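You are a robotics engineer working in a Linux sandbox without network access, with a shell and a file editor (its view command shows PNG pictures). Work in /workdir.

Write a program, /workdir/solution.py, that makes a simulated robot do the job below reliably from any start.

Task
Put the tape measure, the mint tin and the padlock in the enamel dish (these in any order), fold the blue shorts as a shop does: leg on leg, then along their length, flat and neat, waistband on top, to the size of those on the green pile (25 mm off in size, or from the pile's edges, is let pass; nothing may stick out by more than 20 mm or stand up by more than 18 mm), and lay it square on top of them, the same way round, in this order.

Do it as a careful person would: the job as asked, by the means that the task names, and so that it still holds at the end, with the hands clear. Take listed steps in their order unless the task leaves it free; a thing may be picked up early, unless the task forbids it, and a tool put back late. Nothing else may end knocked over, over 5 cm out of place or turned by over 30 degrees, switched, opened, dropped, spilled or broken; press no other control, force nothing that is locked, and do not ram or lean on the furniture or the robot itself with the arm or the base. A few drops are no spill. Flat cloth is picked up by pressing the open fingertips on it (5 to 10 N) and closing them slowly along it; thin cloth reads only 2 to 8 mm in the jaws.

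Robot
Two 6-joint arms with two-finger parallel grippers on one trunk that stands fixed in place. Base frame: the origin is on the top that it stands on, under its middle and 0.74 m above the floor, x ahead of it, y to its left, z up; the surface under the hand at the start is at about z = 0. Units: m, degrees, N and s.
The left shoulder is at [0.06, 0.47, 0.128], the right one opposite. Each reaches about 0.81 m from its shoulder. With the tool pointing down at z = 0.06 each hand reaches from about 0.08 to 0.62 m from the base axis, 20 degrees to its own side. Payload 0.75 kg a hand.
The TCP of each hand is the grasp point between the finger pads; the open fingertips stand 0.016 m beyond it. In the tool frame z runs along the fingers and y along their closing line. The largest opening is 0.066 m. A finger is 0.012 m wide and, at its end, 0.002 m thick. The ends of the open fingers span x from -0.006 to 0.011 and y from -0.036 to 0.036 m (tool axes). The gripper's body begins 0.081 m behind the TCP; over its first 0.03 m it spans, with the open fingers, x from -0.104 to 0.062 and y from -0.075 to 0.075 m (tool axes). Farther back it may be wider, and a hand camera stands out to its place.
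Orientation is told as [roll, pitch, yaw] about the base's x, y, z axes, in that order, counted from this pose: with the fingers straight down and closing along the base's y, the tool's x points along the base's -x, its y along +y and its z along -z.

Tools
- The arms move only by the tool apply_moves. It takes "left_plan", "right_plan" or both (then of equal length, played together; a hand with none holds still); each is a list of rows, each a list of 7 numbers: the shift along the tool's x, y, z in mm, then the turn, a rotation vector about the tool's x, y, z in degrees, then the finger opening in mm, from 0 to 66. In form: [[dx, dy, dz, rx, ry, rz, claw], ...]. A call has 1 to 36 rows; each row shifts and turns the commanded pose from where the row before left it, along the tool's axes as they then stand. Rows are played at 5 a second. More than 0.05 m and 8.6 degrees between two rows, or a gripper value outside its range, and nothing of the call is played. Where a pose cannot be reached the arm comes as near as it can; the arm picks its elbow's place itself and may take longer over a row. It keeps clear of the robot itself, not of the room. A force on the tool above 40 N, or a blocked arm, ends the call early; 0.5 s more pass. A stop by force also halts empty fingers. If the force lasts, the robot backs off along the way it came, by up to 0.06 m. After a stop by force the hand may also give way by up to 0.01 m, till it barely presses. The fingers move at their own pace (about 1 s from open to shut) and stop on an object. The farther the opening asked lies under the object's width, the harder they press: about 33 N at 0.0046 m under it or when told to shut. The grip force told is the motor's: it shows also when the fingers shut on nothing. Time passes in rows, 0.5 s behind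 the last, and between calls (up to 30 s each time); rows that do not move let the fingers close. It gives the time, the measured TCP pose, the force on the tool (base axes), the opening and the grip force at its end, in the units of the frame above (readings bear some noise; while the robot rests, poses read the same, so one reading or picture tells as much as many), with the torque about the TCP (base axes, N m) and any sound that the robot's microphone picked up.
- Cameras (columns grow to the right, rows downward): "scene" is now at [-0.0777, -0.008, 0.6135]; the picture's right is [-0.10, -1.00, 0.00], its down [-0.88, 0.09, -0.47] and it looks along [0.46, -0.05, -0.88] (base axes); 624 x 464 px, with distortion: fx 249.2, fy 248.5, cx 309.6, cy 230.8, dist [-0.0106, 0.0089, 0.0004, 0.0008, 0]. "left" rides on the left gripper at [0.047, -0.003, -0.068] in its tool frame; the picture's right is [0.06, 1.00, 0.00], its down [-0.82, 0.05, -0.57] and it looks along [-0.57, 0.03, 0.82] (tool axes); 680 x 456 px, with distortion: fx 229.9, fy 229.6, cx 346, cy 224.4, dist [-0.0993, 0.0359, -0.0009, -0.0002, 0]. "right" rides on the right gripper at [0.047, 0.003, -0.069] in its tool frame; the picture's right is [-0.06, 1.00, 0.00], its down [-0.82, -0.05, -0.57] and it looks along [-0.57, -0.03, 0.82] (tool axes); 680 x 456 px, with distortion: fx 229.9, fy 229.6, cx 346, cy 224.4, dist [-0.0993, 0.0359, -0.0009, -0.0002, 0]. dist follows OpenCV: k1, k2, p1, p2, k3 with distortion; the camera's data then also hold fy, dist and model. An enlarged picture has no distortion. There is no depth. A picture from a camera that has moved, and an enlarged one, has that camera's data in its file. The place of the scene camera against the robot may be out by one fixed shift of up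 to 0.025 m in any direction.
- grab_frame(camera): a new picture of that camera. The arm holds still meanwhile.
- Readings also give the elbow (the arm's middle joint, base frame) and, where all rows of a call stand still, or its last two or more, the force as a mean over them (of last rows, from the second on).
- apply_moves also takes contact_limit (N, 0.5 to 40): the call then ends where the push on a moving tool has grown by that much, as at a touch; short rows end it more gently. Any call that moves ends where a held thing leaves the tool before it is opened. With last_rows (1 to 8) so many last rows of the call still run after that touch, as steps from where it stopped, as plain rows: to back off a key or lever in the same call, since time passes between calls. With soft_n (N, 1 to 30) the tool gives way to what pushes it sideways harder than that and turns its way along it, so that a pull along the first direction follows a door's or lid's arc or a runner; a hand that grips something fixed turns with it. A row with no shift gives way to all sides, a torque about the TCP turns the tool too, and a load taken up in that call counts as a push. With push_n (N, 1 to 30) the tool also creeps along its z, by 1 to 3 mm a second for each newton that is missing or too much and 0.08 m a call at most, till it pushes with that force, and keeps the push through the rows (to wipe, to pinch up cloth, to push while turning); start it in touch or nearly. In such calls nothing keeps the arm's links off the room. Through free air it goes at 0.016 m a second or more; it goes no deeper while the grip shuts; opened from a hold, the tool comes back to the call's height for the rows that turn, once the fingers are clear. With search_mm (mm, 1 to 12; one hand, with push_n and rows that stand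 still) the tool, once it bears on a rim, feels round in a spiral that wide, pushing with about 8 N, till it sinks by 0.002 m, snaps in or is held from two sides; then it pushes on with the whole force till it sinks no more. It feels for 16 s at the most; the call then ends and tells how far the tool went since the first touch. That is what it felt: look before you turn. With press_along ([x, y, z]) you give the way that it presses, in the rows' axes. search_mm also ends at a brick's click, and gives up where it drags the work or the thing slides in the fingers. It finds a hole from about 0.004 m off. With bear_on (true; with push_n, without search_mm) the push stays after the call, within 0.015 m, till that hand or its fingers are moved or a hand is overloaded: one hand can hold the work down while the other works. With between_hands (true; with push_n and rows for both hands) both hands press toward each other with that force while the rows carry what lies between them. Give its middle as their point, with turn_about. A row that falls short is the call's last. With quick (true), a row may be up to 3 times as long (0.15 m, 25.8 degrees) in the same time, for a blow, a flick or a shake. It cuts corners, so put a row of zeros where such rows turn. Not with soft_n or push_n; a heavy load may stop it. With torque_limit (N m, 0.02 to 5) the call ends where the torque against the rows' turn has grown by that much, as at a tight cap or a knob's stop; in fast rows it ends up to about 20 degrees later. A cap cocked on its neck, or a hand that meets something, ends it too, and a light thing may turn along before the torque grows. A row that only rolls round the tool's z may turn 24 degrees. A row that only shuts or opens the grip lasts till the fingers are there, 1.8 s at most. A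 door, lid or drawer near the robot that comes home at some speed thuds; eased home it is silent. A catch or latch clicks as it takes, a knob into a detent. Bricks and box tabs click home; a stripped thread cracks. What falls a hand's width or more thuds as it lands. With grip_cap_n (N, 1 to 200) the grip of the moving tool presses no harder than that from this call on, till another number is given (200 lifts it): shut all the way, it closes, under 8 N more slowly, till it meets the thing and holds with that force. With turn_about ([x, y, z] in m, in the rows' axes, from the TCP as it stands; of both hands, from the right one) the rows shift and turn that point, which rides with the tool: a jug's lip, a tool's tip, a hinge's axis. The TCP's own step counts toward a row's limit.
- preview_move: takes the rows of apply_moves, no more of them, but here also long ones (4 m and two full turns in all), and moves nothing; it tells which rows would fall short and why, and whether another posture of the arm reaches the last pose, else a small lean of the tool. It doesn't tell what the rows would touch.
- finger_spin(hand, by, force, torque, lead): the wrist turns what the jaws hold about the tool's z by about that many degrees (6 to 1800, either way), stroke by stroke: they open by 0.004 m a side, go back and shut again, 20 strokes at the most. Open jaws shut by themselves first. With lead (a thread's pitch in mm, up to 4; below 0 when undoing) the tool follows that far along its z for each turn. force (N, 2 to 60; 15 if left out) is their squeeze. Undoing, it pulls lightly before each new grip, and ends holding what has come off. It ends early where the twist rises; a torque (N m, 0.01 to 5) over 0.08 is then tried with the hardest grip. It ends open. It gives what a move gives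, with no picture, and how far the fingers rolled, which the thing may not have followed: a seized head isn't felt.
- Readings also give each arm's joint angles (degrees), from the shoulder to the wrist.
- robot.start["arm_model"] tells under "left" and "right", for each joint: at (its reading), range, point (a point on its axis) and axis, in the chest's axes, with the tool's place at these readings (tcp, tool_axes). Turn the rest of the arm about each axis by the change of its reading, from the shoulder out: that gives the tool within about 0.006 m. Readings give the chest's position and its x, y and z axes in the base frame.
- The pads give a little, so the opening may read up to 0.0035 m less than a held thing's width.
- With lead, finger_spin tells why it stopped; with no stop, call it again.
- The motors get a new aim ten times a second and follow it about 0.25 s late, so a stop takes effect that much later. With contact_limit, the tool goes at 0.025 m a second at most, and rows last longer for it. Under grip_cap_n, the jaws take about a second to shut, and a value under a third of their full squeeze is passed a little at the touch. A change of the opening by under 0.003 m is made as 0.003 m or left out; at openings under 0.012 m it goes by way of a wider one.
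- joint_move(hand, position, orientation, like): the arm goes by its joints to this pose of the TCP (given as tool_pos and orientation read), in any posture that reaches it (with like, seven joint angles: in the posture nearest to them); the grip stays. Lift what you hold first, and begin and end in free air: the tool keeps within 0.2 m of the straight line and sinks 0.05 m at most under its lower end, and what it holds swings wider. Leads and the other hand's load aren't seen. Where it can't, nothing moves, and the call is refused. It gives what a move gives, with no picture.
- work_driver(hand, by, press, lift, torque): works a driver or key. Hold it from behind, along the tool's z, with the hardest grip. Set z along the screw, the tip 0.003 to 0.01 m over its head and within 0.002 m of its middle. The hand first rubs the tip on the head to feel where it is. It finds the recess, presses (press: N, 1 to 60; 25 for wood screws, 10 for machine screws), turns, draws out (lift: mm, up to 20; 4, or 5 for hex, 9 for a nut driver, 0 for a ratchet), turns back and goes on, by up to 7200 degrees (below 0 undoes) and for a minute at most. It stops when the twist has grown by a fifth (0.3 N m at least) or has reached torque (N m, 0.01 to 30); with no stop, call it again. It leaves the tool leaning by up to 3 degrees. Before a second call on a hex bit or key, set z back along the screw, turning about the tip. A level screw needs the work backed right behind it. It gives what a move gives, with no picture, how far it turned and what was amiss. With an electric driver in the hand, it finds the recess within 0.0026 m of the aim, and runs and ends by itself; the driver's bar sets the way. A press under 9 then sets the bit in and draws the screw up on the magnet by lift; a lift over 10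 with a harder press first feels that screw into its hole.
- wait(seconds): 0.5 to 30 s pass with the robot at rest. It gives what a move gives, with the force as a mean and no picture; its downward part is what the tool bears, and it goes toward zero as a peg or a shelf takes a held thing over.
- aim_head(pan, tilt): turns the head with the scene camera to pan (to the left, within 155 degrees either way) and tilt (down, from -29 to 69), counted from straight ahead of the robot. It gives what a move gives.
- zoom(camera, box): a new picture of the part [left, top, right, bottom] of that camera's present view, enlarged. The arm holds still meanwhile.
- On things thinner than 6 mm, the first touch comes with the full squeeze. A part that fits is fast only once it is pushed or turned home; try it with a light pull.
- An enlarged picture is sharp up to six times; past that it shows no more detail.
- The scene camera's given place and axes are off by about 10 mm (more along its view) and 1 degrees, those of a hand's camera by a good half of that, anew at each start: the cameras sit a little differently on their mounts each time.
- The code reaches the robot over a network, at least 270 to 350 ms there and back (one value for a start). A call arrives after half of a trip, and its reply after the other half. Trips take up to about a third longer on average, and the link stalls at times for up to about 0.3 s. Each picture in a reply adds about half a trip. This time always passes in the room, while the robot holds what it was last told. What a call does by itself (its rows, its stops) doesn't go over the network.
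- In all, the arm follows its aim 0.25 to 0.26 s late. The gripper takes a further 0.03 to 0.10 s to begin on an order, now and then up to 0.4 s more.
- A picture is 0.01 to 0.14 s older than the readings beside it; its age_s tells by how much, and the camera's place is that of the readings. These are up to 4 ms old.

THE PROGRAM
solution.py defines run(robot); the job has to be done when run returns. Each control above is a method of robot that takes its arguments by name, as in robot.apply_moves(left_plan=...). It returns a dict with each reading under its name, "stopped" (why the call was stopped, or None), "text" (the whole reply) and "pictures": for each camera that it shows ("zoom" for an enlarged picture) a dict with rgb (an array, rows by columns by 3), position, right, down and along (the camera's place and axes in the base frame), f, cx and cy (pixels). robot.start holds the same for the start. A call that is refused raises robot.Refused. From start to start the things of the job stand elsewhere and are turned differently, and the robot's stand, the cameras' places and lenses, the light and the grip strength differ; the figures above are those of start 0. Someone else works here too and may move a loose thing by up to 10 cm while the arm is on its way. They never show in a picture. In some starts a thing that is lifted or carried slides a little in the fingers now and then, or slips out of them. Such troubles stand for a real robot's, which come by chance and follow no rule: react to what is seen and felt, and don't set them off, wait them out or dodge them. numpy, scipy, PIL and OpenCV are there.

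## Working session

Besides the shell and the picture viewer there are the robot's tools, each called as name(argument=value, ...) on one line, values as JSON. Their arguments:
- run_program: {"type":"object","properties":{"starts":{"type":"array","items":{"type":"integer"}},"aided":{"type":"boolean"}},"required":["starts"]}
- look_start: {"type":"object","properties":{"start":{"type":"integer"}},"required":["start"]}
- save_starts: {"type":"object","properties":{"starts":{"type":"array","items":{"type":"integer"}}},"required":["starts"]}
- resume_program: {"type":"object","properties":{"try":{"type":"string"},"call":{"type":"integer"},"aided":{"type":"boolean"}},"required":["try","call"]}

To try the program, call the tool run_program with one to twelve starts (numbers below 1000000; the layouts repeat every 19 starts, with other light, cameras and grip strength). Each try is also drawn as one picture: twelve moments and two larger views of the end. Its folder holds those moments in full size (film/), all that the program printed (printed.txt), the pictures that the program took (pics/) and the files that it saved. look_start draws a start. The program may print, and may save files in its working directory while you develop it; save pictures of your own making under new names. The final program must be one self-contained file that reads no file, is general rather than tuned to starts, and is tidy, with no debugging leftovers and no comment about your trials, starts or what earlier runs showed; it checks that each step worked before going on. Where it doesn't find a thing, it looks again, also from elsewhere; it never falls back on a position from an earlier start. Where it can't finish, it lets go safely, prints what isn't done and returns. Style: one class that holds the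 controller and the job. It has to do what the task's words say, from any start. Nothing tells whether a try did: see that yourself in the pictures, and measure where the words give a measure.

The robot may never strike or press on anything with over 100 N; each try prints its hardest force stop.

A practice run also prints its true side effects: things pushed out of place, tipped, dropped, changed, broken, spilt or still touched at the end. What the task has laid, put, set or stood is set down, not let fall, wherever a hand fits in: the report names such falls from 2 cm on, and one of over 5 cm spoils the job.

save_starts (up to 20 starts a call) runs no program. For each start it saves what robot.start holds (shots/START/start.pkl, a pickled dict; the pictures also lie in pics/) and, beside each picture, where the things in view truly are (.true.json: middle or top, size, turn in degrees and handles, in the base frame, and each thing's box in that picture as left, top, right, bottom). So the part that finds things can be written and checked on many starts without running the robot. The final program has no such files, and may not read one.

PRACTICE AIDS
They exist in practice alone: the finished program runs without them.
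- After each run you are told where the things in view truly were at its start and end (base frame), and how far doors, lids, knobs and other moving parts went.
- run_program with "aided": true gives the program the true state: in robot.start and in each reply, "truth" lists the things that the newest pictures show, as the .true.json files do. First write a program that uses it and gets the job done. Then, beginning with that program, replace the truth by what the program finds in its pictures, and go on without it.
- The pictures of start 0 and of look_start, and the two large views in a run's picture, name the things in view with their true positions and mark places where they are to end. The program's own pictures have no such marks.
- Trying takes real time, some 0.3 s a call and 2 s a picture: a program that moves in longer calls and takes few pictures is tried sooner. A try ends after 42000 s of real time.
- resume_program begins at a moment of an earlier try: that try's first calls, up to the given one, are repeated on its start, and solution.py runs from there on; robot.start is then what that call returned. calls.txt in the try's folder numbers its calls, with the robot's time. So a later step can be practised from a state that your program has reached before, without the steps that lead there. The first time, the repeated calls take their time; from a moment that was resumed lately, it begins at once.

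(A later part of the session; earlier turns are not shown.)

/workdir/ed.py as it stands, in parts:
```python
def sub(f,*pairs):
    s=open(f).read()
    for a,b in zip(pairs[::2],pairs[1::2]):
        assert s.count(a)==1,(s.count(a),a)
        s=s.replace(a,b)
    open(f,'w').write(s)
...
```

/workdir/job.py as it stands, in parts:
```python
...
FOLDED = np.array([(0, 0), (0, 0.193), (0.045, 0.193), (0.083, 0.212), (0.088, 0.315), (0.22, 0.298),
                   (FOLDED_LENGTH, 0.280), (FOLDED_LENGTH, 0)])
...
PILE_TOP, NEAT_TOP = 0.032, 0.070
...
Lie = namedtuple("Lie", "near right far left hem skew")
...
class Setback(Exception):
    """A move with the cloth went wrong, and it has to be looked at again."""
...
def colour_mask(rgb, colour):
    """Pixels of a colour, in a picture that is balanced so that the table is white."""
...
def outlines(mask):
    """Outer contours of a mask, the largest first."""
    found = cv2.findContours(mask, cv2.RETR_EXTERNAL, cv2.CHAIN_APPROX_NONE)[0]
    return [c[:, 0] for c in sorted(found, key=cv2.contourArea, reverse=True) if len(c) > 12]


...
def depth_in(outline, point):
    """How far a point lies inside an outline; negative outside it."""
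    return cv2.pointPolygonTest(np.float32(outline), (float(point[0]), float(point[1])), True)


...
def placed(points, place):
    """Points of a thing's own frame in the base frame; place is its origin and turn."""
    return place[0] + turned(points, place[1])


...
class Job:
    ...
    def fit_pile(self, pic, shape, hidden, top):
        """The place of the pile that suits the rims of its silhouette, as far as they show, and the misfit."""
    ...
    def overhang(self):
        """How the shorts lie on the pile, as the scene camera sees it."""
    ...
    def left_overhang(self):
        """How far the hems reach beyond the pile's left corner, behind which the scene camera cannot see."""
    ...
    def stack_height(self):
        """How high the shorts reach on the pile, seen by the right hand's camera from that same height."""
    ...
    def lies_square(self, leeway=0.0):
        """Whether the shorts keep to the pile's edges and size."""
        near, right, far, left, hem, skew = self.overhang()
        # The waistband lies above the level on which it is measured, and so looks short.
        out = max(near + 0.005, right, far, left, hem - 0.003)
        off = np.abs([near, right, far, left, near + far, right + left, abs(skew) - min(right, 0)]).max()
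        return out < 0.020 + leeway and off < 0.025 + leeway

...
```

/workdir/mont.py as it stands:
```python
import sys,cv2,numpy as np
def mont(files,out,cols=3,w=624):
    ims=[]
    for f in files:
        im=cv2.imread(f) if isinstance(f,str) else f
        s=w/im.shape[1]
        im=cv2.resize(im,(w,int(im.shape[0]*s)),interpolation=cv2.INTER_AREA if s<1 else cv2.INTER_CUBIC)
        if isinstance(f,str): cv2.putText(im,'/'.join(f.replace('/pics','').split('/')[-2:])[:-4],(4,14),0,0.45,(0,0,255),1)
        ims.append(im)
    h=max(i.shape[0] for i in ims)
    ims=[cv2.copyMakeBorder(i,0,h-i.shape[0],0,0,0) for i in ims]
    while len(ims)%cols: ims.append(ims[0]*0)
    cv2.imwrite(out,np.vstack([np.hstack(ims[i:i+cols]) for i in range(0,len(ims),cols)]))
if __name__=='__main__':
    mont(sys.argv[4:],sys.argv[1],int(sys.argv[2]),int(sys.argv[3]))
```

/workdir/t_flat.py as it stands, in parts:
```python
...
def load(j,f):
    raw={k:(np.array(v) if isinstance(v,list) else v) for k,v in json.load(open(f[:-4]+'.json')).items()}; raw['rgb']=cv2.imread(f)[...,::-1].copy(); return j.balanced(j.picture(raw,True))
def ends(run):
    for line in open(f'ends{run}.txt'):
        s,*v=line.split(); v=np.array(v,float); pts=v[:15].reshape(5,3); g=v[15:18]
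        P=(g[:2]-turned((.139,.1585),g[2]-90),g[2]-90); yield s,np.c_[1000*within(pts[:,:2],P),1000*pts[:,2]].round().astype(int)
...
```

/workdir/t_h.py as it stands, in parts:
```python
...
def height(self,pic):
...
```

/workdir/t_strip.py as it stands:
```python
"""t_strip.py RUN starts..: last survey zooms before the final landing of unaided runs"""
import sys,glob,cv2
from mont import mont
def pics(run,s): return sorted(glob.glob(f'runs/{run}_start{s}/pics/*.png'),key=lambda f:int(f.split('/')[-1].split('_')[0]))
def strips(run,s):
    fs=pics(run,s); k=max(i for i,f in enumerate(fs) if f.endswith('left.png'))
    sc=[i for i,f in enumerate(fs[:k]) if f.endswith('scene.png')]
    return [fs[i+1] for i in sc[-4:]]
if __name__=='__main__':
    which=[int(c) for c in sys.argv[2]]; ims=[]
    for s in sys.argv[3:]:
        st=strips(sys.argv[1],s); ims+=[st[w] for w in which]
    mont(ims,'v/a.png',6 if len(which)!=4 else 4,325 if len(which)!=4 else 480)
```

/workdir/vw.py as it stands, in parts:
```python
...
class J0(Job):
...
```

```bash
cd /workdir; sed -n 225,240p src/40_cloth.py; sed -n 520,542p src/40_cloth.py; sed -n 592,800p src/40_cloth.py; grep -n "Lie\b" src/*.py; grep -n "allowance" src/*.py
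```

```text
        reach = np.minimum(*[(on_plane(pic, shape, z) @ ways).max(0) for z in (0, top)]) + 0.006
        fits = [least_squares(lambda p: (placed(FOLDED, (p[:2], p[2])) @ ways).max(0) - reach, [*origin, yaw],
                              loss="soft_l1", f_scale=0.003, x_scale=[0.01, 0.01, 3])
                for origin, yaw in filter(None, (self.pile, fit_shape(resampled(outline), FOLDED)[0]))]
        best = min(fits, key=lambda fit: fit.cost)
        return (best.x[:2], best.x[2]), abs(best.fun).mean()

    @staticmethod
    def tones(pic, grid):
        """The logarithm of the brightness at points of cloth that lies on the table."""
        shade = np.log(cv2.GaussianBlur(pic["raw"]["rgb"].astype(np.float32).mean(2), (0, 0), 0.9) + 5)
        pixels = project(pic, np.insert(grid, 2, 0.005, axis=-1))
        return ndimage.map_coordinates(shade, pixels.T[::-1], order=1, mode="nearest").reshape(grid.shape[:-1])

    def stitching(self, pic, edge, deep):
        """How clearly the waistband's two rows of stitches run beside each point of an edge."""
        self.carry(short_of(0.9, 0.8), short_of(0.3, 0.3), short_of(0.04, 0.08), speed=0.16)
        self.release(goals, {"left": 95, "right": 85})
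        self.park(*HANDS)

    def dab(self, tip, yaw, roll, openings, force):
        """Press the left fingertips on the stacked shorts; if they open meanwhile, the inner one stays in its place."""
        point, axes = self.level_pinch("left", tip, yaw, roll=roll)
        self.move(*self.leaving(["left"]), {"left": (point + 0.06 * UP, axes, openings[0])},
                  {"left": (point, None, None), "speed": 0.14})
        opened = point + np.ptp(openings) / 2000 * axes[:, 1], None, openings[1]
        self.move({"left": (None, None, None), "rows": 2}, {"left": opened, "rows": 5},
                  push_n=force, press_along=(-UP @ axes).tolist())
        self.aim["left"] = self.pose("left")[0], axes

    def smooth(self):
        """Turn out the side seams on top of the pile, and press the fold flat."""
        out = self.pile[1] + 100
        for spot in placed(SEAMS, self.pile):
            self.dab(at(spot - 0.045 * heading(out), PILE_TOP + 0.014), out - 90, -5, (0, 66), 3)
        for spot in placed(CREASE, self.pile):
            self.dab(at(spot, PILE_TOP + 0.020), self.pile[1], 0, (24, 24), 11)
        self.park("left")

        return next((y for y in ys if max(self.inset((x, y), self.dish) for x in xs) < -0.05), 0)

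    def folding_pose(self, hand, tip, yaw):
        """The pose that takes a hand's end of the fold to a point, leaned inward as far as its wrist allows."""
        tip = tip + UP * max(self.aim[hand][0][2] - self.pose(hand)[0][2] - 0.004, 0)
        poses = [self.reaching(hand, tip, tool_axes(yaw, lean, yaw - 90 * SIDE[hand]))
                 for lean in range(FOLD_LEAN[hand], -1, -5)]
        return min(poses, key=lambda pose: self.strain(hand, *pose))

    def fold_across(self, edge, place):
        """Lift the shorts by the line of the second fold, so that they hang doubled, and lay them on the pile."""
        waist, hip = (self.side_points(edge, place, along)[0] for along in (0.04, 0.23))
        place = waist, bearing(hip - waist)
        own = within(edge, place)
        place = placed((np.median(own[(own[:, 0] < 0.03) & (abs(own[:, 1] - 0.09) < 0.06), 0]), 0), place), place[1]
        # A slant of the fold swings the hem's corner in or out, to the pile's width.
        slant = np.clip(0.3 * (0.320 - within(edge, place)[:, 1].max()), -0.005, 0.006)
        along = {h: FOLD_AT + SIDE[h] * slant for h in HANDS}
        right, left = self.side_points(edge, place, along["right"])[0], self.side_points(edge, place, along["left"])[1]
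        depth = np.clip(distance(left, right) - 0.25, 0.030, 0.045)
        self.take({"left": self.edge_grip("left", left, place[1] - 90, depth, 0, BOTH_LEGS),
                   "right": self.edge_grip("right", right, place[1] + 90, 0.022, 0)}, edge, thickness=0.005)
        held = {h: np.array([along[h], within(self.felt_tip(h)[:2], place)[1]]) for h in HANDS}

        def tips(spot, short, z):
            return {h: at(placed(held[h] - (short, 0), spot), z) for h in HANDS}

        def leg(spot, short, z):
            return {h: (*self.folding_pose(h, tip, spot[1]), None) for h, tip in tips(spot, short, z).items()}

        shift, turn = np.array([0.002, 0.005]), 0.0
        for leeway in (1.0, 1.15, 1.3, np.inf):
            self.carry(leg(place, 0.02, 0.15), leg(place, 0.09, 0.33), speed=0.18)
            place = placed(shift + PILE_MIDDLE - turned(PILE_MIDDLE, turn), self.pile), self.pile[1] + turn
            for route in LANDING:
                self.carry(*[leg(place, short, PILE_TOP + z) for short, z in route], speed=0.15)
            self.settle(tips(place, -0.005, PILE_TOP + 0.020))
            near, right, _, left, hem, skew = self.overhang()
            behind, aside = max(near + 0.003, hem - 0.008), right - left - 0.005
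            fault = max(abs(behind) / 0.014, abs(aside) / 0.016, abs(right + left) / 0.021,
                        (abs(skew) - min(right, 0)) / 0.022)
            if not leeway < fault < 4:
                break
            shift = np.clip(shift + (0.5 * behind, 0.4 * aside), -0.035, 0.035)
            turn = np.clip(turn - 150 * skew, -6, 6)
        ends = tips(place, -0.005, PILE_TOP + 0.020)
        ends["right"] += 0.009 * UP
        self.stroke_out(ends, {h: place[1] + 90 * SIDE[h] for h in HANDS})
        self.park(*HANDS)

    def overhang(self):
        """How the shorts lie on the pile, as the scene camera sees it."""
        pic = self.look(at(placed(PILE_MIDDLE, self.pile), PILE_TOP), 0.23, 0.25)
        shapes = outlines(colour_mask(pic["rgb"], "blue"))
        if not shapes:
            raise Setback("the shorts are not on the pile")
        low, high = (within(on_plane(pic, shapes[0], PILE_TOP + z), self.pile) for z in (0.006, 0.016))
        waist, fold = (low[abs(low[:, 0] - along) < 0.02, 1].min(initial=0.2) for along in (0.045, 0.215))
        hem = 0.080 - low[low[:, 1] > 0.25, 0].min(initial=0.2)
        return Lie(*-low.min(0), *high.max(0) - FOLDED.max(0), hem, fold - waist)

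    def left_overhang(self):
        """How far the hems reach beyond the pile's left corner, behind which the scene camera cannot see."""
        self.step("left", at(placed((0.01, 0.32), self.pile), 0.16), tool_axes(self.pile[1]), 66)
        window = [at(placed(point, self.pile), z) for point in product((0.03, 0.28), (0.25, 0.38)) for z in (0, 0.05)]
        pic = self.enlarged("left", self.frame("left"), window)
        self.park("left")
        reach = []
        for colour in ("blue", "olive"):
            points = within(on_plane(pic, np.argwhere(colour_mask(pic["rgb"], colour))[:, ::-1], 0.02), self.pile)
            reach.append(points[distance(points, (0.13, 0.30)) < 0.10, 1].max(initial=0))
        return reach[0] - reach[1] if all(reach) else self.overhang().left

    def skyline(self, pic):
        """The top of the shorts over the pile's foot, in a level picture of the pile's right side."""
        side = placed(np.outer(np.arange(-0.09, 0.37, 0.004), (1, 0)), self.pile)
        heights = np.arange(-0.05, 0.13, 0.0005)
        pixels = project(pic, [at(point, z) for point in side for z in heights]).reshape(len(side), -1, 2)
        rgb = cv2.remap(pic["rgb"], np.float32(pixels), None, cv2.INTER_LINEAR, borderMode=cv2.BORDER_REPLICATE)
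        shapes = outlines(colour_mask(rgb, "pale blue"))
        if not shapes or area(shapes[0]) < 500:
            raise Setback("the shorts do not show on the pile")
        level, along = shapes[0].T
        stretch = np.arange(*np.percentile(along, (20, 70)).astype(int))
        feet = np.argmax(ndimage.median_filter(rgb[stretch].mean(2), (9, 1)) < 0.45, axis=1)
        return np.max(heights[level] - np.polyval(np.polyfit(stretch, heights[feet], 1), along))

    def stack_height(self):
        """How high the shorts reach on the pile, seen by the right hand's camera from that same height."""
        tip, axes = at(placed((PILE_MIDDLE[0], -0.32), self.pile), 0.018), self.pitched(self.pile[1] + 90, 27)
        point = tip - TIP * axes[:, 2]
        self.move({"right": (at(point, 0.12), axes, 66)}, {"right": (point, None, None)})
        self.settle({"right": tip})
        window = [at(placed((along, 0), self.pile), z) for along in (-0.10, 0.38) for z in (-0.07, 0.17)]
        pic = self.enlarged("right", self.frame("right"), window)
        self.park("right")
        return self.skyline(pic)

    def lies_square(self, leeway=0.0):
        """Whether the shorts keep to the pile's edges and size."""
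        near, right, far, left, hem, skew = self.overhang()
        # The waistband lies above the level on which it is measured, and so looks short.
        out = max(near + 0.005, right, far, left, hem - 0.003)
        off = np.abs([near, right, far, left, near + far, right + left, abs(skew) - min(right, 0)]).max()
        return out < 0.020 + leeway and off < 0.025 + leeway

    def stack(self):
        """Fold the shorts, which should lie leg on leg, onto the pile, and make sure that they are neat."""
        edge = self.survey()
        place, misfit = fit_shape(edge, LEG_ON_LEG)
        if misfit > 0.045:
            self.last_hold, self.patience = None, 0
            raise Setback("they do not lie leg on leg")
        # The pile stays near the x of its home, and leaves room for a finger beside the shorts.
        least = min(centred(self.home)[0] - 0.18, 0.22), self.side_points(edge, place, FOLD_AT)[1, 1] + 0.095
        self.slide_pile((np.maximum(PILE_AT_HAND[0], least), PILE_AT_HAND[1]), (0.04, 0.014, 9))
        edge = self.survey()
        self.patience = 0
        self.fold_across(edge, fit_shape(edge, LEG_ON_LEG)[0])
        for _ in range(2):
            self.smooth()
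            if not self.lies_square():
                raise Setback("they do not lie square on the pile")
            left = self.left_overhang()
            excess = max(self.stack_height() - NEAT_TOP, left - 0.018, -0.024 - left)
            if excess < self.allowance:
                if excess > 0:
                    print(f"The shorts still seem to be {1000 * excess:.0f} mm out of true on the pile.")
                return
        self.allowance = 2 * self.allowance + 0.002
        raise Setback("they do not lie neatly on the pile")

    def advance(self):
        """Look at the shorts and do the next thing that they need; True once they lie neatly on the pile."""
        if self.last_hold == "side":
            self.stack()
            return True
        self.find_pile()
        cleared = (placed(FOLDED, self.pile)[:, 1].min() > PILE_ASIDE[0][1] - 0.045
                   or self.push_pile(self.plan_push(PILE_ASIDE, (0.08, 0.02, 12))))
        edge = self.survey()
        place, misfit = fit_shape(edge, FLAT)
        flat = misfit < 0.035 and not self.corner_tucked(edge, place)
        nearly_flat = area(edge) > 0.84 * area(FLAT) and misfit < 0.11
        front = self.front_sign(edge, place) if nearly_flat else np.nan
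        ends = flat and front > self.front_mark and self.seam_ends(edge, place[1], -1)
        if not cleared or self.setbacks > 2:
            self.setbacks = 0
            self.shake_out(edge)
        elif ends and self.past_post("left", ends["left"]):
            self.last_hold = "side"
            self.fold_legs(edge, place, ends)
        else:
            self.spread(edge, nearly_flat, turn_over=front <= self.front_mark)
            if self.last_hold == "across":
                self.front_mark = 0.95 * front
        return False

    def stack_shorts(self):
        """Work on the shorts until they lie neatly on the pile, and slide the pile back to where it stood."""
        self.find_pile()
        self.home = self.pile
        try:
            for _ in range(ROUNDS):
                try:
                    if self.advance():
                        return
                    self.setbacks = 0
                except Setback as setback:
                    print(f"Looking at the shorts again: {setback}.")
                    self.setbacks += 1
                    self.let_go()
            raise Unfinished("the shorts did not come out neat")
        finally:
            self.let_go()
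            self.slide_pile(self.home, (0.024, 0.024, 13))

    def check_pile(self):
        if not self.lies_square(leeway=0.008):
            raise Unfinished("the shorts have shifted on the pile")

    def run(self):
        steps = {"the things put in the dish": self.fill_dish, "the shorts folded and on the pile": self.stack_shorts,
                 "the last look at the pile": self.check_pile, "the last look at the dish": self.check_dish}
        try:
            self.calibrate()
            for name, step in list(steps.items()):
                step()
                del steps[name]
        except (Unfinished, Setback, self.robot.Refused) as problem:
            self.let_go()
            print(f"Not done: {', '.join(steps)} ({problem}).")

src/10_head.py:87:Lie = namedtuple("Lie", "near right far left hem skew")
src/40_cloth.py:651:        return Lie(*-low.min(0), *high.max(0) - FOLDED.max(0), hem, fold - waist)
src/20_ctrl.py:22:        self.allowance = 0.0
src/40_cloth.py:717:            if excess < self.allowance:
src/40_cloth.py:721:        self.allowance = 2 * self.allowance + 0.002
```

```bash
cd /workdir; export OMP_NUM_THREADS=1; grep -n "^PILE_TOP\|^NEAT_TOP\|^FOLDED\|^SEAMS\|^CREASE\|^ROUNDS" -A1 src/10_head.py; grep -n "self.tones(" src/*.py
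cat > e63.py <<'EOF'
from ed import sub
sub('src/10_head.py', '"near right far left hem skew"', '"near right far left hem skew shadow"')
sub('src/40_cloth.py',
'''    def tones(pic, grid):
        """The logarithm of the brightness at points of cloth that lies on the table."""''',
'''    def tones(pic, grid, z=0.005):
        """The logarithm of the brightness at points of cloth that lies level at a height."""''',
'np.insert(grid, 2, 0.005, axis=-1))\n        return ndimage.map_coordinates(shade', 'np.insert(grid, 2, z, axis=-1))\n        return ndimage.map_coordinates(shade',
'near, right, _, left, hem, skew = self.overhang()', 'near, right, _, left, hem, skew, _ = self.overhang()',
'''        return Lie(*-low.min(0), *high.max(0) - FOLDED.max(0), hem, fold - waist)
''',
'''        # A side seam that is folded back casts a line of shadow along the top.
        top = [[(u, v * (0.16 + 0.3 * u)) for v in np.linspace(0.3, 1, 100)] for u in np.arange(0.11, 0.24, 0.005)]
        tones = self.tones(pic, placed(top, self.pile), 0.056)
        shadow = np.median(np.median(tones, 1) - tones.min(1))
        return Lie(*-low.min(0), *high.max(0) - FOLDED.max(0), hem, fold - waist, shadow)
''',
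'''    def lies_square(self, leeway=0.0):
        """Whether the shorts keep to the pile's edges and size."""
        near, right, far, left, hem, skew = self.overhang()
''',
'''    @staticmethod
    def is_square(lie, leeway=0.0):
        """Whether the shorts keep to the pile's edges and size."""
        near, right, far, left, hem, skew, _ = lie
''',
'''            if not self.lies_square():
                raise Setback("they do not lie square on the pile")
            left = self.left_overhang()
            excess = max(self.stack_height() - NEAT_TOP, left - 0.018, -0.024 - left)
''',
'''            lie = self.overhang()
            if not self.is_square(lie):
                raise Setback("they do not lie square on the pile")
            if lie.shadow > 0.4 + 100 * self.allowance:
                continue
            left = self.left_overhang()
            excess = max(self.stack_height() - NEAT_TOP, left - 0.018, -0.024 - left, -0.017 - lie.hem)
''',
'if not self.lies_square(leeway=0.008):', 'if not self.is_square(self.overhang(), leeway=0.008):')
EOF
python3 e63.py && sh build.sh && diff solution_062.py job.py
cat > t_flap2.py <<'EOF'
import sys
from t_flat import *
rng=np.random.default_rng(0)
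R=[]
for run in sys.argv[1:]:
  for s,o in ends(run):
    fs=pics(run,s); k=max(i for i,f in enumerate(fs) if f.endswith('right.png'))
    f=fs[k-1] if run=='045' else fs[k-3]
    j=J0(np.zeros(6)); pic=load(j,f); j.far_edge=.75; j.pile=(np.array([.2,.2]),-10)
    mask=colour_mask(pic['rgb'],'olive')|colour_mask(pic['rgb'],'blue'); sh=outlines(cv2.morphologyEx(mask,cv2.MORPH_CLOSE,np.ones((7,7))))[0]
    p0,mis=j.fit_pile(pic,sh,0*mask,PILE_TOP+.016); j.look=lambda *a:pic
    sh=[]
    for d in ((0,0),(0,.012),(0,-.012),(.012,0),(-.012,0),(0,.02),(-.012,.012)):
        j.pile=(placed(d,p0),p0[1]); sh.append(j.overhang().shadow)
    j.pile=p0; l=j.overhang()
    R.append((max(sh),s,np.round(sh,2).tolist(),round(1000*l.hem),round(1000*l.near),int(87-o[:2,0].min())))
for r in sorted(R,reverse=True)[:14]: print(r[1:])
print(sorted([(r[3],r[4],r[5],r[1]) for r in R])[:14])
EOF
time python3 t_flap2.py 045 052 059 062
```

```text
42:FOLDED_LENGTH = 0.278
43:FOLDED = np.array([(0, 0), (0, 0.193), (0.045, 0.193), (0.083, 0.212), (0.088, 0.315), (0.22, 0.298),
44-                   (FOLDED_LENGTH, 0.280), (FOLDED_LENGTH, 0)])
--
46:SEAMS = [(0.13, 0.285), (0.18, 0.28), (0.19, 0.253), (0.115, 0.226), (0.035, 0.187)]
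47:CREASE = [(0.228, 0.21), (0.228, 0.14), (0.228, 0.075), (0.213, 0.031), (0.243, 0.036)]
48-# The top of the pile, and the highest that flat shorts reach on it.
49:PILE_TOP, NEAT_TOP = 0.032, 0.070
50-EDGE_STEP = 0.004
src/40_cloth.py:246:            tone = ndimage.uniform_filter1d(self.tones(pic, grid), 5, axis=2)
src/40_cloth.py:296:        below_band = self.tones(pic, middle + np.arange(0.055, 0.15, 0.001)[:, None, None] * deep)
87c87
< Lie = namedtuple("Lie", "near right far left hem skew")
---
> Lie = namedtuple("Lie", "near right far left hem skew shadow")
895,896c895,896
<     def tones(pic, grid):
<         """The logarithm of the brightness at points of cloth that lies on the table."""
---
>     def tones(pic, grid, z=0.005):
>         """The logarithm of the brightness at points of cloth that lies level at a height."""
898c898
<         pixels = project(pic, np.insert(grid, 2, 0.005, axis=-1))
---
>         pixels = project(pic, np.insert(grid, 2, z, axis=-1))
1291c1291
<             near, right, _, left, hem, skew = self.overhang()
---
>             near, right, _, left, hem, skew, _ = self.overhang()
1313c1313,1317
<         return Lie(*-low.min(0), *high.max(0) - FOLDED.max(0), hem, fold - waist)
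---
>         # A side seam that is folded back casts a line of shadow along the top.
>         top = [[(u, v * (0.16 + 0.3 * u)) for v in np.linspace(0.3, 1, 100)] for u in np.arange(0.11, 0.24, 0.005)]
>         tones = self.tones(pic, placed(top, self.pile), 0.056)
>         shadow = np.median(np.median(tones, 1) - tones.min(1))
>         return Lie(*-low.min(0), *high.max(0) - FOLDED.max(0), hem, fold - waist, shadow)
1352c1356,1357
<     def lies_square(self, leeway=0.0):
---
>     @staticmethod
>     def is_square(lie, leeway=0.0):
1354c1359
<         near, right, far, left, hem, skew = self.overhang()
---
>         near, right, far, left, hem, skew, _ = lie
1375c1380,1381
<             if not self.lies_square():
---
>             lie = self.overhang()
>             if not self.is_square(lie):
1376a1383,1384
>             if lie.shadow > 0.4 + 100 * self.allowance:
>                 continue
1378c1386
<             excess = max(self.stack_height() - NEAT_TOP, left - 0.018, -0.024 - left)
---
>             excess = max(self.stack_height() - NEAT_TOP, left - 0.018, -0.024 - left, -0.017 - lie.hem)
1432c1440
<         if not self.lies_square(leeway=0.008):
---
>         if not self.is_square(self.overhang(), leeway=0.008):
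('250', [0.8899999856948853, 0.8799999952316284, 0.8999999761581421, 0.8700000047683716, 0.9200000166893005, 0.8899999856948853, 0.9100000262260437], -12, -7, 3)
('257', [0.6600000262260437, 0.699999988079071, 0.17000000178813934, 0.5299999713897705, 0.6899999976158142, 0.699999988079071, 0.7099999785423279], -3, 11, -7)
('243', [0.05000000074505806, 0.1899999976158142, 0.05000000074505806, 0.05000000074505806, 0.05000000074505806, 0.30000001192092896, 0.25999999046325684], 1, -7, -1)
('242', [0.10999999940395355, 0.10000000149011612, 0.10000000149011612, 0.10999999940395355, 0.10000000149011612, 0.25, 0.2199999988079071], 10, -7, 2)
('251', [0.03999999910593033, 0.03999999910593033, 0.05000000074505806, 0.05000000074505806, 0.05000000074505806, 0.23999999463558197, 0.12999999523162842], 18, -19, 12)
('240', [0.10000000149011612, 0.17000000178813934, 0.07000000029802322, 0.09000000357627869, 0.12999999523162842, 0.17000000178813934, 0.18000000715255737], 11, 2, -13)
('253', [0.11999999731779099, 0.17000000178813934, 0.07999999821186066, 0.10999999940395355, 0.15000000596046448, 0.17000000178813934, 0.18000000715255737], -23, -1, -38)
('217', [0.12999999523162842, 0.18000000715255737, 0.05999999865889549, 0.11999999731779099, 0.14000000059604645, 0.17000000178813934, 0.17000000178813934], 1, -3, -7)
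('222', [0.10000000149011612, 0.1599999964237213, 0.05000000074505806, 0.07000000029802322, 0.10999999940395355, 0.1599999964237213, 0.1599999964237213], 20, -17, 16)
('215', [0.1599999964237213, 0.1599999964237213, 0.1599999964237213, 0.1599999964237213, 0.15000000596046448, 0.1599999964237213, 0.15000000596046448], 10, -13, 19)
('225', [0.10000000149011612, 0.12999999523162842, 0.05999999865889549, 0.05000000074505806, 0.14000000059604645, 0.11999999731779099, 0.15000000596046448], 21, -3, 38)
('227', [0.05999999865889549, 0.09000000357627869, 0.03999999910593033, 0.05000000074505806, 0.07000000029802322, 0.12999999523162842, 0.11999999731779099], 6, -1, 5)
('256', [0.07000000029802322, 0.11999999731779099, 0.05000000074505806, 0.05999999865889549, 0.07999999821186066, 0.11999999731779099, 0.12999999523162842], 8, 1, 0)
('223', [0.07000000029802322, 0.10000000149011612, 0.05999999865889549, 0.07999999821186066, 0.10000000149011612, 0.12999999523162842, 0.11999999731779099], 1, -4, 2)
[(-23, -1, -38, '253'), (-14, 2, -15, '218'), (-12, -7, 3, '250'), (-11, 3, -22, '246'), (-8, 10, -17, '247'), (-4, 11, -2, '216'), (-3, 11, -7, '257'), (-2, 2, -14, '248'), (-2, 3, -4, '235'), (-2, 13, -34, '214'), (-1, 8, -2, '258'), (0, 10, -7, '213'), (1, -7, -1, '243'), (1, -4, 2, '223')]
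real	0m4.746s
user	0m4.694s
sys	0m0.129s
```

```bash
cd /workdir; python3 -m pyflakes job.py 2>/dev/null; awk 'length>120' job.py | wc -l; python3 -c "import job"; grep -n "lies_square" job.py; cp job.py solution.py; cp job.py solution_063.py; cp -r src src_063
```

```text
0
```

run_program(starts=[259,260,261,262,263,264,265,266,267,268])

```text
start 259: the program ran to its end; ended at 414 s after 219 calls; force stops 0; side effects: none; picture: runs/063_start259/film.png
truly, at the start (base frame, m): tape measure middle [0.527, -0.387, 0.01], turned 129.0 degrees; pocket dish top [0.334, -0.347, 0.004], turned -180.0 degrees; mint tin middle [0.544, -0.277, 0.009], turned 85.0 degrees; padlock middle [0.386, -0.177, 0.008], turned 41.0 degrees; blue shorts middle [0.279, 0.11, 0.029], its own corners (two of the hem, then the upper outer ends) [[0.351, 0.048, 0.008], [0.362, 0.165, 0.001], [0.205, 0.131, 0.002], [0.307, 0.015, 0.005]], the middle of its top edge [0.201, 0.025, 0.002], 20% lying open; enamel dish middle [0.334, -0.347, 0.013], turned -180.0 degrees
truly, at the end (base frame, m): tape measure middle [0.359, -0.315, 0.014], turned 90.0 degrees; pocket dish top [0.332, -0.348, 0.004], turned -180.0 degrees; mint tin middle [0.33, -0.39, 0.013], turned 0.0 degrees; padlock middle [0.306, -0.321, 0.012], turned 1.0 degrees; blue shorts middle [0.362, 0.451, 0.042], its own corners (two of the hem, then the upper outer ends) [[0.255, 0.579, 0.033], [0.228, 0.593, 0.041], [0.217, 0.452, 0.046], [0.213, 0.465, 0.049]], the middle of its top edge [0.258, 0.294, 0.036], 31% lying open; folded green shorts middle [0.339, 0.471, 0.024], turned 108.0 degrees; folded green shorts middle [0.349, 0.467, 0.008], turned 107.0 degrees; enamel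 dish middle [0.332, -0.348, 0.013], turned -180.0 degrees

start 260: the program ran to its end; ended at 402 s after 215 calls; force stops 0; side effects: none; picture: runs/063_start260/film.png
truly, at the start (base frame, m): tape measure middle [0.498, -0.328, 0.01], turned -109.0 degrees; pocket dish top [0.26, -0.36, 0.004], turned 90.0 degrees; mint tin middle [0.267, -0.472, 0.009], turned 22.0 degrees; padlock middle [0.417, -0.266, 0.008], turned 136.0 degrees; blue shorts middle [0.337, 0.065, 0.029], its own corners (two of the hem, then the upper outer ends) [[0.393, -0.012, 0.008], [0.43, 0.1, 0.001], [0.27, 0.103, 0.002], [0.343, -0.033, 0.005]], the middle of its top edge [0.242, 0.001, 0.002], 20% lying open; folded green shorts middle [0.335, 0.487, 0.024], turned 108.0 degrees; folded green shorts middle [0.342, 0.489, 0.008], turned 105.0 degrees; enamel dish middle [0.26, -0.36, 0.013], turned 90.0 degrees
truly, at the end (base frame, m): tape measure middle [0.245, -0.33, 0.014], turned -5.0 degrees; pocket dish top [0.268, -0.36, 0.004], turned 90.0 degrees; mint tin middle [0.31, -0.356, 0.013], turned 89.0 degrees; padlock middle [0.241, -0.389, 0.012], turned 95.0 degrees; blue shorts middle [0.356, 0.481, 0.042], its own corners (two of the hem, then the upper outer ends) [[0.264, 0.62, 0.033], [0.247, 0.63, 0.033], [0.227, 0.511, 0.042], [0.214, 0.502, 0.057]], the middle of its top edge [0.247, 0.348, 0.034], 28% lying open; folded green shorts middle [0.336, 0.496, 0.024], turned 106.0 degrees; folded green shorts middle [0.344, 0.494, 0.008], turned 105.0 degrees; enamel dish middle [0.268, -0.36, 0.013], turned 90.0 degrees

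start 261: the program ran to its end; ended at 399 s after 218 calls; force stops 0; side effects: none; picture: runs/063_start261/film.png
truly, at the start (base frame, m): tape measure middle [0.496, -0.394, 0.01], turned 89.0 degrees; pocket dish top [0.26, -0.31, 0.004], turned 90.0 degrees; mint tin middle [0.413, -0.193, 0.009], turned 94.0 degrees; padlock middle [0.419, -0.361, 0.008], turned 104.0 degrees; blue shorts middle [0.225, 0.079, 0.029], its own corners (two of the hem, then the upper outer ends) [[0.305, 0.028, 0.008], [0.298, 0.145, 0.001], [0.148, 0.088, 0.002], [0.267, -0.011, 0.005]], the middle of its top edge [0.16, -0.017, 0.002], 20% lying open; enamel dish middle [0.26, -0.31, 0.013], turned 90.0 degrees
truly, at the end (base frame, m): tape measure middle [0.237, -0.29, 0.014], turned -180.0 degrees; pocket dish top [0.263, -0.31, 0.004], turned 90.0 degrees; mint tin middle [0.304, -0.309, 0.013], turned 89.0 degrees; padlock middle [0.23, -0.338, 0.012], turned 90.0 degrees; blue shorts middle [0.377, 0.516, 0.043], its own corners (two of the hem, then the upper outer ends) [[0.35, 0.705, 0.032], [0.3, 0.676, 0.042], [0.242, 0.528, 0.036], [0.223, 0.545, 0.061]], the middle of its top edge [0.233, 0.372, 0.04], 32% lying open; folded green shorts middle [0.363, 0.548, 0.024], turned 94.0 degrees; folded green shorts middle [0.369, 0.553, 0.008], turned 94.0 degrees; enamel dish middle [0.263, -0.31, 0.013], turned 90.0 degrees
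Looking at the shorts again: the cloth slipped.

start 262: the program ran to its end; ended at 1266 s after 629 calls; force stops 0; side effects: none; picture: runs/063_start262/film.png
truly, at the start (base frame, m): tape measure middle [0.462, -0.444, 0.01], turned -65.0 degrees; pocket dish top [0.31, -0.31, 0.004], turned 90.0 degrees; mint tin middle [0.593, -0.2, 0.009], turned 30.0 degrees; padlock middle [0.44, -0.085, 0.008], turned -83.0 degrees; blue shorts middle [0.324, 0.136, 0.029], its own corners (two of the hem, then the upper outer ends) [[0.406, 0.088, 0.008], [0.395, 0.205, 0.001], [0.247, 0.142, 0.002], [0.369, 0.048, 0.005]], the middle of its top edge [0.263, 0.038, 0.002], 20% lying open; enamel dish middle [0.31, -0.31, 0.013], turned 90.0 degrees
truly, at the end (base frame, m): tape measure middle [0.286, -0.288, 0.014], turned -1.0 degrees; pocket dish top [0.311, -0.311, 0.004], turned 90.0 degrees; mint tin middle [0.351, -0.315, 0.013], turned 91.0 degrees; padlock middle [0.285, -0.34, 0.012], turned 92.0 degrees; blue shorts middle [0.369, 0.424, 0.042], its own corners (two of the hem, then the upper outer ends) [[0.27, 0.584, 0.032], [0.279, 0.582, 0.052], [0.228, 0.425, 0.05], [0.22, 0.448, 0.045]], the middle of its top edge [0.248, 0.268, 0.057], 31% lying open; folded green shorts middle [0.356, 0.441, 0.024], turned 103.0 degrees; folded green shorts middle [0.361, 0.439, 0.008], turned 103.0 degrees; enamel dish middle [0.311, -0.311, 0.013], turned 90.0 degrees; clay flower pot middle [-0.11, 0.67, 0.05], turned 90.0 degrees
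Looking at the shorts again: they do not lie square on the pile.
Looking at the shorts again: they do not lie leg on leg.
Looking at the shorts again: they do not lie square on the pile.
Looking at the shorts again: they do not lie leg on leg.

start 263: the program ran to its end; ended at 632 s after 310 calls; force stops 0; side effects: none; picture: runs/063_start263/film.png
truly, at the start (base frame, m): tape measure middle [0.518, -0.327, 0.01], turned 97.0 degrees; pocket dish top [0.26, -0.31, 0.004], turned 90.0 degrees; mint tin middle [0.334, -0.116, 0.009], turned 34.0 degrees; padlock middle [0.406, -0.401, 0.008], turned 139.0 degrees; blue shorts middle [0.282, 0.111, 0.029], its own corners (two of the hem, then the upper outer ends) [[0.35, 0.045, 0.008], [0.368, 0.161, 0.001], [0.209, 0.136, 0.002], [0.304, 0.015, 0.005]], the middle of its top edge [0.199, 0.031, 0.002], 20% lying open; enamel dish middle [0.26, -0.31, 0.013], turned 90.0 degrees
truly, at the end (base frame, m): tape measure middle [0.226, -0.281, 0.014], turned 177.0 degrees; pocket dish top [0.26, -0.31, 0.004], turned 90.0 degrees; mint tin middle [0.301, -0.309, 0.013], turned 84.0 degrees; padlock middle [0.227, -0.331, 0.012], turned 85.0 degrees; blue shorts middle [0.38, 0.513, 0.042], its own corners (two of the hem, then the upper outer ends) [[0.351, 0.699, 0.027], [0.341, 0.685, 0.049], [0.234, 0.575, 0.045], [0.235, 0.569, 0.045]], the middle of its top edge [0.212, 0.401, 0.049], 31% lying open; folded green shorts middle [0.363, 0.53, 0.024], turned 83.0 degrees; folded green shorts middle [0.369, 0.531, 0.008], turned 82.0 degrees; enamel dish middle [0.26, -0.31, 0.013], turned 90.0 degrees

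start 264: the program ran to its end; ended at 401 s after 215 calls; force stops 0; side effects: none; picture: runs/063_start264/film.png
truly, at the start (base frame, m): tape measure middle [0.579, -0.341, 0.01], turned 109.0 degrees; pocket dish top [0.31, -0.36, 0.004], turned 90.0 degrees; mint tin middle [0.445, -0.302, 0.009], turned 28.0 degrees; padlock middle [0.578, -0.243, 0.008], turned -159.0 degrees; blue shorts middle [0.386, 0.064, 0.029], its own corners (two of the hem, then the upper outer ends) [[0.452, -0.005, 0.008], [0.474, 0.11, 0.001], [0.315, 0.092, 0.002], [0.404, -0.033, 0.005]], the middle of its top edge [0.3, -0.013, 0.002], 20% lying open; folded green shorts middle [0.331, 0.466, 0.024], turned 101.0 degrees; folded green shorts middle [0.334, 0.473, 0.008], turned 98.0 degrees; enamel dish middle [0.31, -0.36, 0.013], turned 90.0 degrees
truly, at the end (base frame, m): tape measure middle [0.279, -0.335, 0.014], turned 178.0 degrees; pocket dish top [0.31, -0.361, 0.004], turned 90.0 degrees; mint tin middle [0.353, -0.363, 0.013], turned 88.0 degrees; padlock middle [0.281, -0.387, 0.012], turned 89.0 degrees; blue shorts middle [0.354, 0.445, 0.042], its own corners (two of the hem, then the upper outer ends) [[0.267, 0.605, 0.034], [0.246, 0.574, 0.036], [0.212, 0.486, 0.034], [0.199, 0.483, 0.044]], the middle of its top edge [0.229, 0.297, 0.042], 31% lying open; folded green shorts middle [0.338, 0.466, 0.024], turned 100.0 degrees; folded green shorts middle [0.341, 0.467, 0.008], turned 100.0 degrees; enamel dish middle [0.31, -0.361, 0.013], turned 90.0 degrees

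start 265: the program ran to its end; ended at 427 s after 233 calls; force stops 0; side effects: none; picture: runs/063_start265/film.png
truly, at the start (base frame, m): tape measure middle [0.589, -0.346, 0.01], turned 68.0 degrees; pocket dish top [0.31, -0.36, 0.004], turned 90.0 degrees; mint tin middle [0.475, -0.236, 0.009], turned 104.0 degrees; padlock middle [0.589, -0.203, 0.008], turned 75.0 degrees; blue shorts middle [0.289, 0.009, 0.029], its own corners (two of the hem, then the upper outer ends) [[0.356, -0.059, 0.008], [0.376, 0.057, 0.001], [0.217, 0.036, 0.002], [0.309, -0.088, 0.005]], the middle of its top edge [0.204, -0.07, 0.002], 20% lying open; enamel dish middle [0.31, -0.36, 0.013], turned 90.0 degrees
truly, at the end (base frame, m): tape measure middle [0.282, -0.341, 0.014], turned 176.0 degrees; pocket dish top [0.312, -0.36, 0.004], turned 90.0 degrees; mint tin middle [0.352, -0.356, 0.013], turned 87.0 degrees; padlock middle [0.278, -0.386, 0.012], turned 88.0 degrees; blue shorts middle [0.347, 0.425, 0.044], its own corners (two of the hem, then the upper outer ends) [[0.271, 0.597, 0.034], [0.291, 0.612, 0.042], [0.256, 0.447, 0.055], [0.2, 0.465, 0.047]], the middle of its top edge [0.207, 0.284, 0.05], 30% lying open; folded green shorts middle [0.329, 0.454, 0.024], turned 94.0 degrees; enamel dish middle [0.312, -0.36, 0.013], turned 90.0 degrees; folded green shorts middle [0.333, 0.458, 0.008], turned 94.0 degrees; clay flower pot middle [-0.11, 0.62, 0.05], turned 90.0 degrees

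start 266: the program ran to its end; ended at 449 s after 232 calls; force stops 0; side effects: none; picture: runs/063_start266/film.png
truly, at the start (base frame, m): tape measure middle [0.599, -0.27, 0.01], turned 73.0 degrees; pocket dish top [0.31, -0.36, 0.004], turned 90.0 degrees; mint tin middle [0.535, -0.19, 0.009], turned -136.0 degrees; padlock middle [0.454, -0.405, 0.008], turned -123.0 degrees; blue shorts middle [0.348, 0.096, 0.029], its own corners (two of the hem, then the upper outer ends) [[0.425, 0.04, 0.008], [0.425, 0.157, 0.001], [0.272, 0.11, 0.002], [0.384, 0.004, 0.005]], the middle of its top edge [0.278, 0.004, 0.002], 20% lying open; enamel dish middle [0.31, -0.36, 0.013], turned 90.0 degrees
truly, at the end (base frame, m): tape measure middle [0.283, -0.341, 0.014], turned -178.0 degrees; pocket dish top [0.311, -0.36, 0.004], turned 90.0 degrees; mint tin middle [0.353, -0.365, 0.013], turned -89.0 degrees; padlock middle [0.283, -0.387, 0.012], turned 93.0 degrees; blue shorts middle [0.427, 0.476, 0.042], its own corners (two of the hem, then the upper outer ends) [[0.325, 0.606, 0.033], [0.315, 0.641, 0.034], [0.28, 0.492, 0.046], [0.287, 0.499, 0.055]], the middle of its top edge [0.313, 0.334, 0.034], 30% lying open; enamel dish middle [0.311, -0.36, 0.013], turned 90.0 degrees; folded green shorts middle [0.408, 0.495, 0.024], turned 104.0 degrees; folded green shorts middle [0.412, 0.495, 0.008], turned 103.0 degrees

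start 267: the program ran to its end; ended at 486 s after 253 calls; force stops 0; side effects: none; picture: runs/063_start267/film.png
truly, at the start (base frame, m): tape measure middle [0.492, -0.327, 0.01], turned -167.0 degrees; pocket dish top [0.327, -0.295, 0.004], turned -171.0 degrees; mint tin middle [0.533, -0.205, 0.009], turned 61.0 degrees; padlock middle [0.35, -0.138, 0.008], turned -84.0 degrees; blue shorts middle [0.358, 0.049, 0.029], its own corners (two of the hem, then the upper outer ends) [[0.432, -0.01, 0.008], [0.439, 0.107, 0.001], [0.283, 0.068, 0.002], [0.389, -0.045, 0.005]], the middle of its top edge [0.283, -0.038, 0.002], 20% lying open; enamel dish middle [0.327, -0.295, 0.013], turned -171.0 degrees; folded green shorts middle [0.35, 0.453, 0.024], turned 108.0 degrees; folded green shorts middle [0.357, 0.455, 0.008], turned 105.0 degrees
truly, at the end (base frame, m): tape measure middle [0.347, -0.262, 0.014], turned -171.0 degrees; pocket dish top [0.326, -0.295, 0.004], turned -171.0 degrees; mint tin middle [0.334, -0.336, 0.013], turned 7.0 degrees; padlock middle [0.297, -0.266, 0.012], turned 5.0 degrees; blue shorts middle [0.365, 0.44, 0.042], its own corners (two of the hem, then the upper outer ends) [[0.269, 0.594, 0.033], [0.276, 0.61, 0.051], [0.205, 0.432, 0.046], [0.223, 0.451, 0.051]], the middle of its top edge [0.254, 0.277, 0.039], 31% lying open; folded green shorts middle [0.347, 0.457, 0.024], turned 102.0 degrees; folded green shorts middle [0.35, 0.458, 0.008], turned 101.0 degrees; enamel dish middle [0.326, -0.295, 0.013], turned -171.0 degrees

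start 268: the program ran to its end; ended at 434 s after 230 calls; force stops 0; side effects: none; picture: runs/063_start268/film.png
truly, at the start (base frame, m): tape measure middle [0.42, -0.392, 0.01], turned 71.0 degrees; pocket dish top [0.26, -0.31, 0.004], turned 90.0 degrees; mint tin middle [0.351, -0.167, 0.009], turned -123.0 degrees; padlock middle [0.514, -0.423, 0.008], turned -154.0 degrees; blue shorts middle [0.354, 0.136, 0.029], its own corners (two of the hem, then the upper outer ends) [[0.384, 0.046, 0.008], [0.453, 0.141, 0.001], [0.301, 0.192, 0.002], [0.329, 0.041, 0.005]], the middle of its top edge [0.243, 0.104, 0.002], 20% lying open; folded green shorts middle [0.366, 0.449, 0.024], turned 101.0 degrees; folded green shorts middle [0.369, 0.456, 0.008], turned 99.0 degrees; enamel dish middle [0.26, -0.31, 0.013], turned 90.0 degrees
truly, at the end (base frame, m): tape measure middle [0.241, -0.28, 0.014], turned -178.0 degrees; pocket dish top [0.263, -0.309, 0.004], turned 90.0 degrees; mint tin middle [0.307, -0.31, 0.013], turned -86.0 degrees; padlock middle [0.232, -0.34, 0.012], turned 98.0 degrees; blue shorts middle [0.381, 0.444, 0.042], its own corners (two of the hem, then the upper outer ends) [[0.298, 0.572, 0.033], [0.295, 0.619, 0.03], [0.242, 0.468, 0.034], [0.253, 0.496, 0.073]], the middle of its top edge [0.254, 0.313, 0.054], 30% lying open; folded green shorts middle [0.368, 0.458, 0.024], turned 98.0 degrees; folded green shorts middle [0.367, 0.461, 0.008], turned 99.0 degrees; enamel dish middle [0.263, -0.309, 0.013], turned 90.0 degrees
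```

```bash
cd /workdir; cmp solution.py solution_063.py && echo same; head -3 ends062.txt; cat t_un.py; cat t_last.py; ls runs | grep 063; for s in 259 260 261 262 263 264 265 266 267 268; do echo "== $s"; cat runs/063_start$s/printed.txt; done
```

```text
same
247 .329 .632 .048 .33 .646 .035 .276 .493 .037 .337 .459 .034 .318 .326 .048 .408 .501 108
248 .277 .602 .033 .282 .618 .038 .218 .447 .033 .233 .439 .052 .274 .267 .044 .356 .464 106
249 .293 .574 .033 .241 .582 .043 .214 .471 .033 .221 .479 .063 .246 .3 .047 .345 .457 106
"""t_un.py RUN: measures of an unaided run from endsRUN.txt and the program's own pictures"""
import sys,glob,json,re
from job import *
from mont import mont
from t_h2 import show
from vw import J0
run=sys.argv[1]; ims=[]; tops=[]
def load(j,f,scene):
    raw={k:(np.array(v) if isinstance(v,list) else v) for k,v in json.load(open(f[:-4]+'.json')).items()}; raw['rgb']=cv2.imread(f)[...,::-1].copy(); return j.balanced(j.picture(raw,scene))
for line in open(f'ends{run}.txt'):
    s,*v=line.split(); v=np.array(v,float); pts=v[:15].reshape(5,3); g=v[15:18]
    P=(g[:2]-turned((.139,.1585),g[2]-90),g[2]-90); own=(1000*within(pts[:,:2],P)).round().astype(int)
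    fs=sorted(glob.glob(f'runs/{run}_start{s}/pics/*.png'),key=lambda f:int(f.split('/')[-1].split('_')[0])); k=max(i for i,f in enumerate(fs) if f.endswith('right.png'))
    j=J0(np.zeros(6)); pic=load(j,fs[k+1],False); fr=load(j,fs[k],False); yaw=bearing(-fr['axes'][0])+3
    j.pile=(pic['position'][:2]+turned((-.133,.352),yaw),yaw); im,u=show(j,pic); h=j.skyline(pic)
    print(s,'hems',own[:2].tolist(),'waist',own[2:4].tolist(),'neck',own[4].tolist(),'z',(1000*pts[:,2]).astype(int).tolist(),'side view ~%.4f u %.2f'%(h,u))
    cv2.putText(im,f'{s} ~{h:.4f}',(4,20),0,.7,(0,0,255),2); ims.append(im)
mont(ims,'v/a.png',4,480)
"""t_last.py RUN starts..: the program's last top view of the packet (check_pile)"""
import sys,glob,cv2
from mont import mont
ims=[]
for s in sys.argv[2:]:
    fs=sorted(glob.glob(f'runs/{sys.argv[1]}_start{s}/pics/*.png'),key=lambda f:int(f.split('/')[-1].split('_')[0])); k=max(i for i,f in enumerate(fs) if f.endswith('left.png'))
    im=cv2.imread(fs[k-1]); im=cv2.resize(im,(620,int(620*im.shape[0]/im.shape[1]))); cv2.putText(im,s,(4,30),0,1,(0,0,255),2); ims.append(im)
mont(ims,'v/a.png',4,490)
063_start259
063_start260
063_start261
063_start262
063_start263
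063_start264
063_start265
063_start266
063_start267
063_start268
== 259
== 260
== 261
Looking at the shorts again: the cloth slipped.
== 262
Looking at the shorts again: they do not lie square on the pile.
Looking at the shorts again: they do not lie leg on leg.
Looking at the shorts again: they do not lie square on the pile.
Looking at the shorts again: they do not lie leg on leg.
== 263
== 264
== 265
== 266
== 267
== 268
```

```bash
cd /workdir; export OMP_NUM_THREADS=1; cat > ends063.txt <<'EOF'
259 .255 .579 .033 .228 .593 .041 .217 .452 .046 .213 .465 .049 .258 .294 .036 .339 .471 108
260 .264 .62 .033 .247 .63 .033 .227 .511 .042 .214 .502 .057 .247 .348 .034 .336 .496 106
261 .35 .705 .032 .3 .676 .042 .242 .528 .036 .223 .545 .061 .233 .372 .04 .363 .548 94
262 .27 .584 .032 .279 .582 .052 .228 .425 .05 .22 .448 .045 .248 .268 .057 .356 .441 103
263 .351 .699 .027 .341 .685 .049 .234 .575 .045 .235 .569 .045 .212 .401 .049 .363 .53 83
264 .267 .605 .034 .246 .574 .036 .212 .486 .034 .199 .483 .044 .229 .297 .042 .338 .466 100
265 .271 .597 .034 .291 .612 .042 .256 .447 .055 .2 .465 .047 .207 .284 .05 .329 .454 94
266 .325 .606 .033 .315 .641 .034 .28 .492 .046 .287 .499 .055 .313 .334 .034 .408 .495 104
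267 .269 .594 .033 .276 .61 .051 .205 .432 .046 .223 .451 .051 .254 .277 .039 .347 .457 102
268 .298 .572 .033 .295 .619 .03 .242 .468 .034 .253 .496 .073 .254 .313 .054 .368 .458 98
EOF
python3 t_un.py 063; cp v/a.png v/side063.png; python3 t_last.py 063 259 260 261 262 263 264 265 266 267 268; cp v/a.png v/top063.png
python3 - <<'EOF'
from t_flat import *
for s,o in ends('063'):
    print(s,[round(-1000*float(depth_in(FOLDED,p/1000))) for p in o])
EOF
```

```text
259 hems [[92, 287], [71, 309]] waist [[17, 178], [17, 192]] neck [7, 15] z [33, 41, 46, 49, 36] side view ~0.0553 u 0.19
260 hems [[104, 298], [90, 312]] waist [[38, 203], [23, 198]] neck [13, 41] z [33, 33, 42, 57, 34] side view ~0.0613 u 0.23
261 hems [[137, 316], [85, 291]] waist [[17, 147], [-1, 165]] neck [-3, -8] z [32, 42, 36, 61, 40] side view ~0.0597 u 0.07
262 hems [[87, 317], [96, 313]] waist [[11, 172], [8, 196]] neck [-5, 14] z [32, 52, 50, 45, 57] side view ~0.0543 u 0.21
263 hems [[106, 325], [98, 310]] waist [[5, 187], [7, 182]] neck [5, 12] z [27, 49, 45, 45, 49] side view ~0.0580 u 0.03
264 hems [[93, 308], [67, 281]] waist [[18, 200], [5, 199]] neck [2, 11] z [34, 36, 34, 44, 42] side view ~0.0569 u 0.19
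265 hems [[91, 305], [112, 319]] waist [[66, 157], [11, 178]] neck [5, -3] z [34, 42, 55, 47, 50] side view ~0.0607 u 0.10
266 hems [[85, 286], [84, 323]] waist [[14, 187], [23, 192]] neck [8, 25] z [33, 34, 46, 55, 34] side view ~0.0574 u 0.20
267 hems [[91, 309], [101, 323]] waist [[-5, 164], [16, 178]] neck [11, 2] z [33, 51, 46, 51, 39] side view ~0.0544 u 0.15
268 hems [[86, 281], [89, 328]] waist [[16, 186], [30, 212]] neck [6, 31] z [33, 30, 34, 73, 54] side view ~0.0604 u 0.14
259 [-5, 17, -15, -1, -7]
260 [-15, -2, 10, 5, -13]
261 [7, 2, -17, 1, 9]
262 [2, -1, -11, 3, 5]
263 [12, -4, -5, -7, -5]
264 [-5, 19, 7, 6, -2]
265 [-3, 7, -42, -11, 3]
266 [2, 9, -6, -1, -8]
267 [-3, 10, 5, -15, -2]
268 [0, 13, -7, 19, -6]
```

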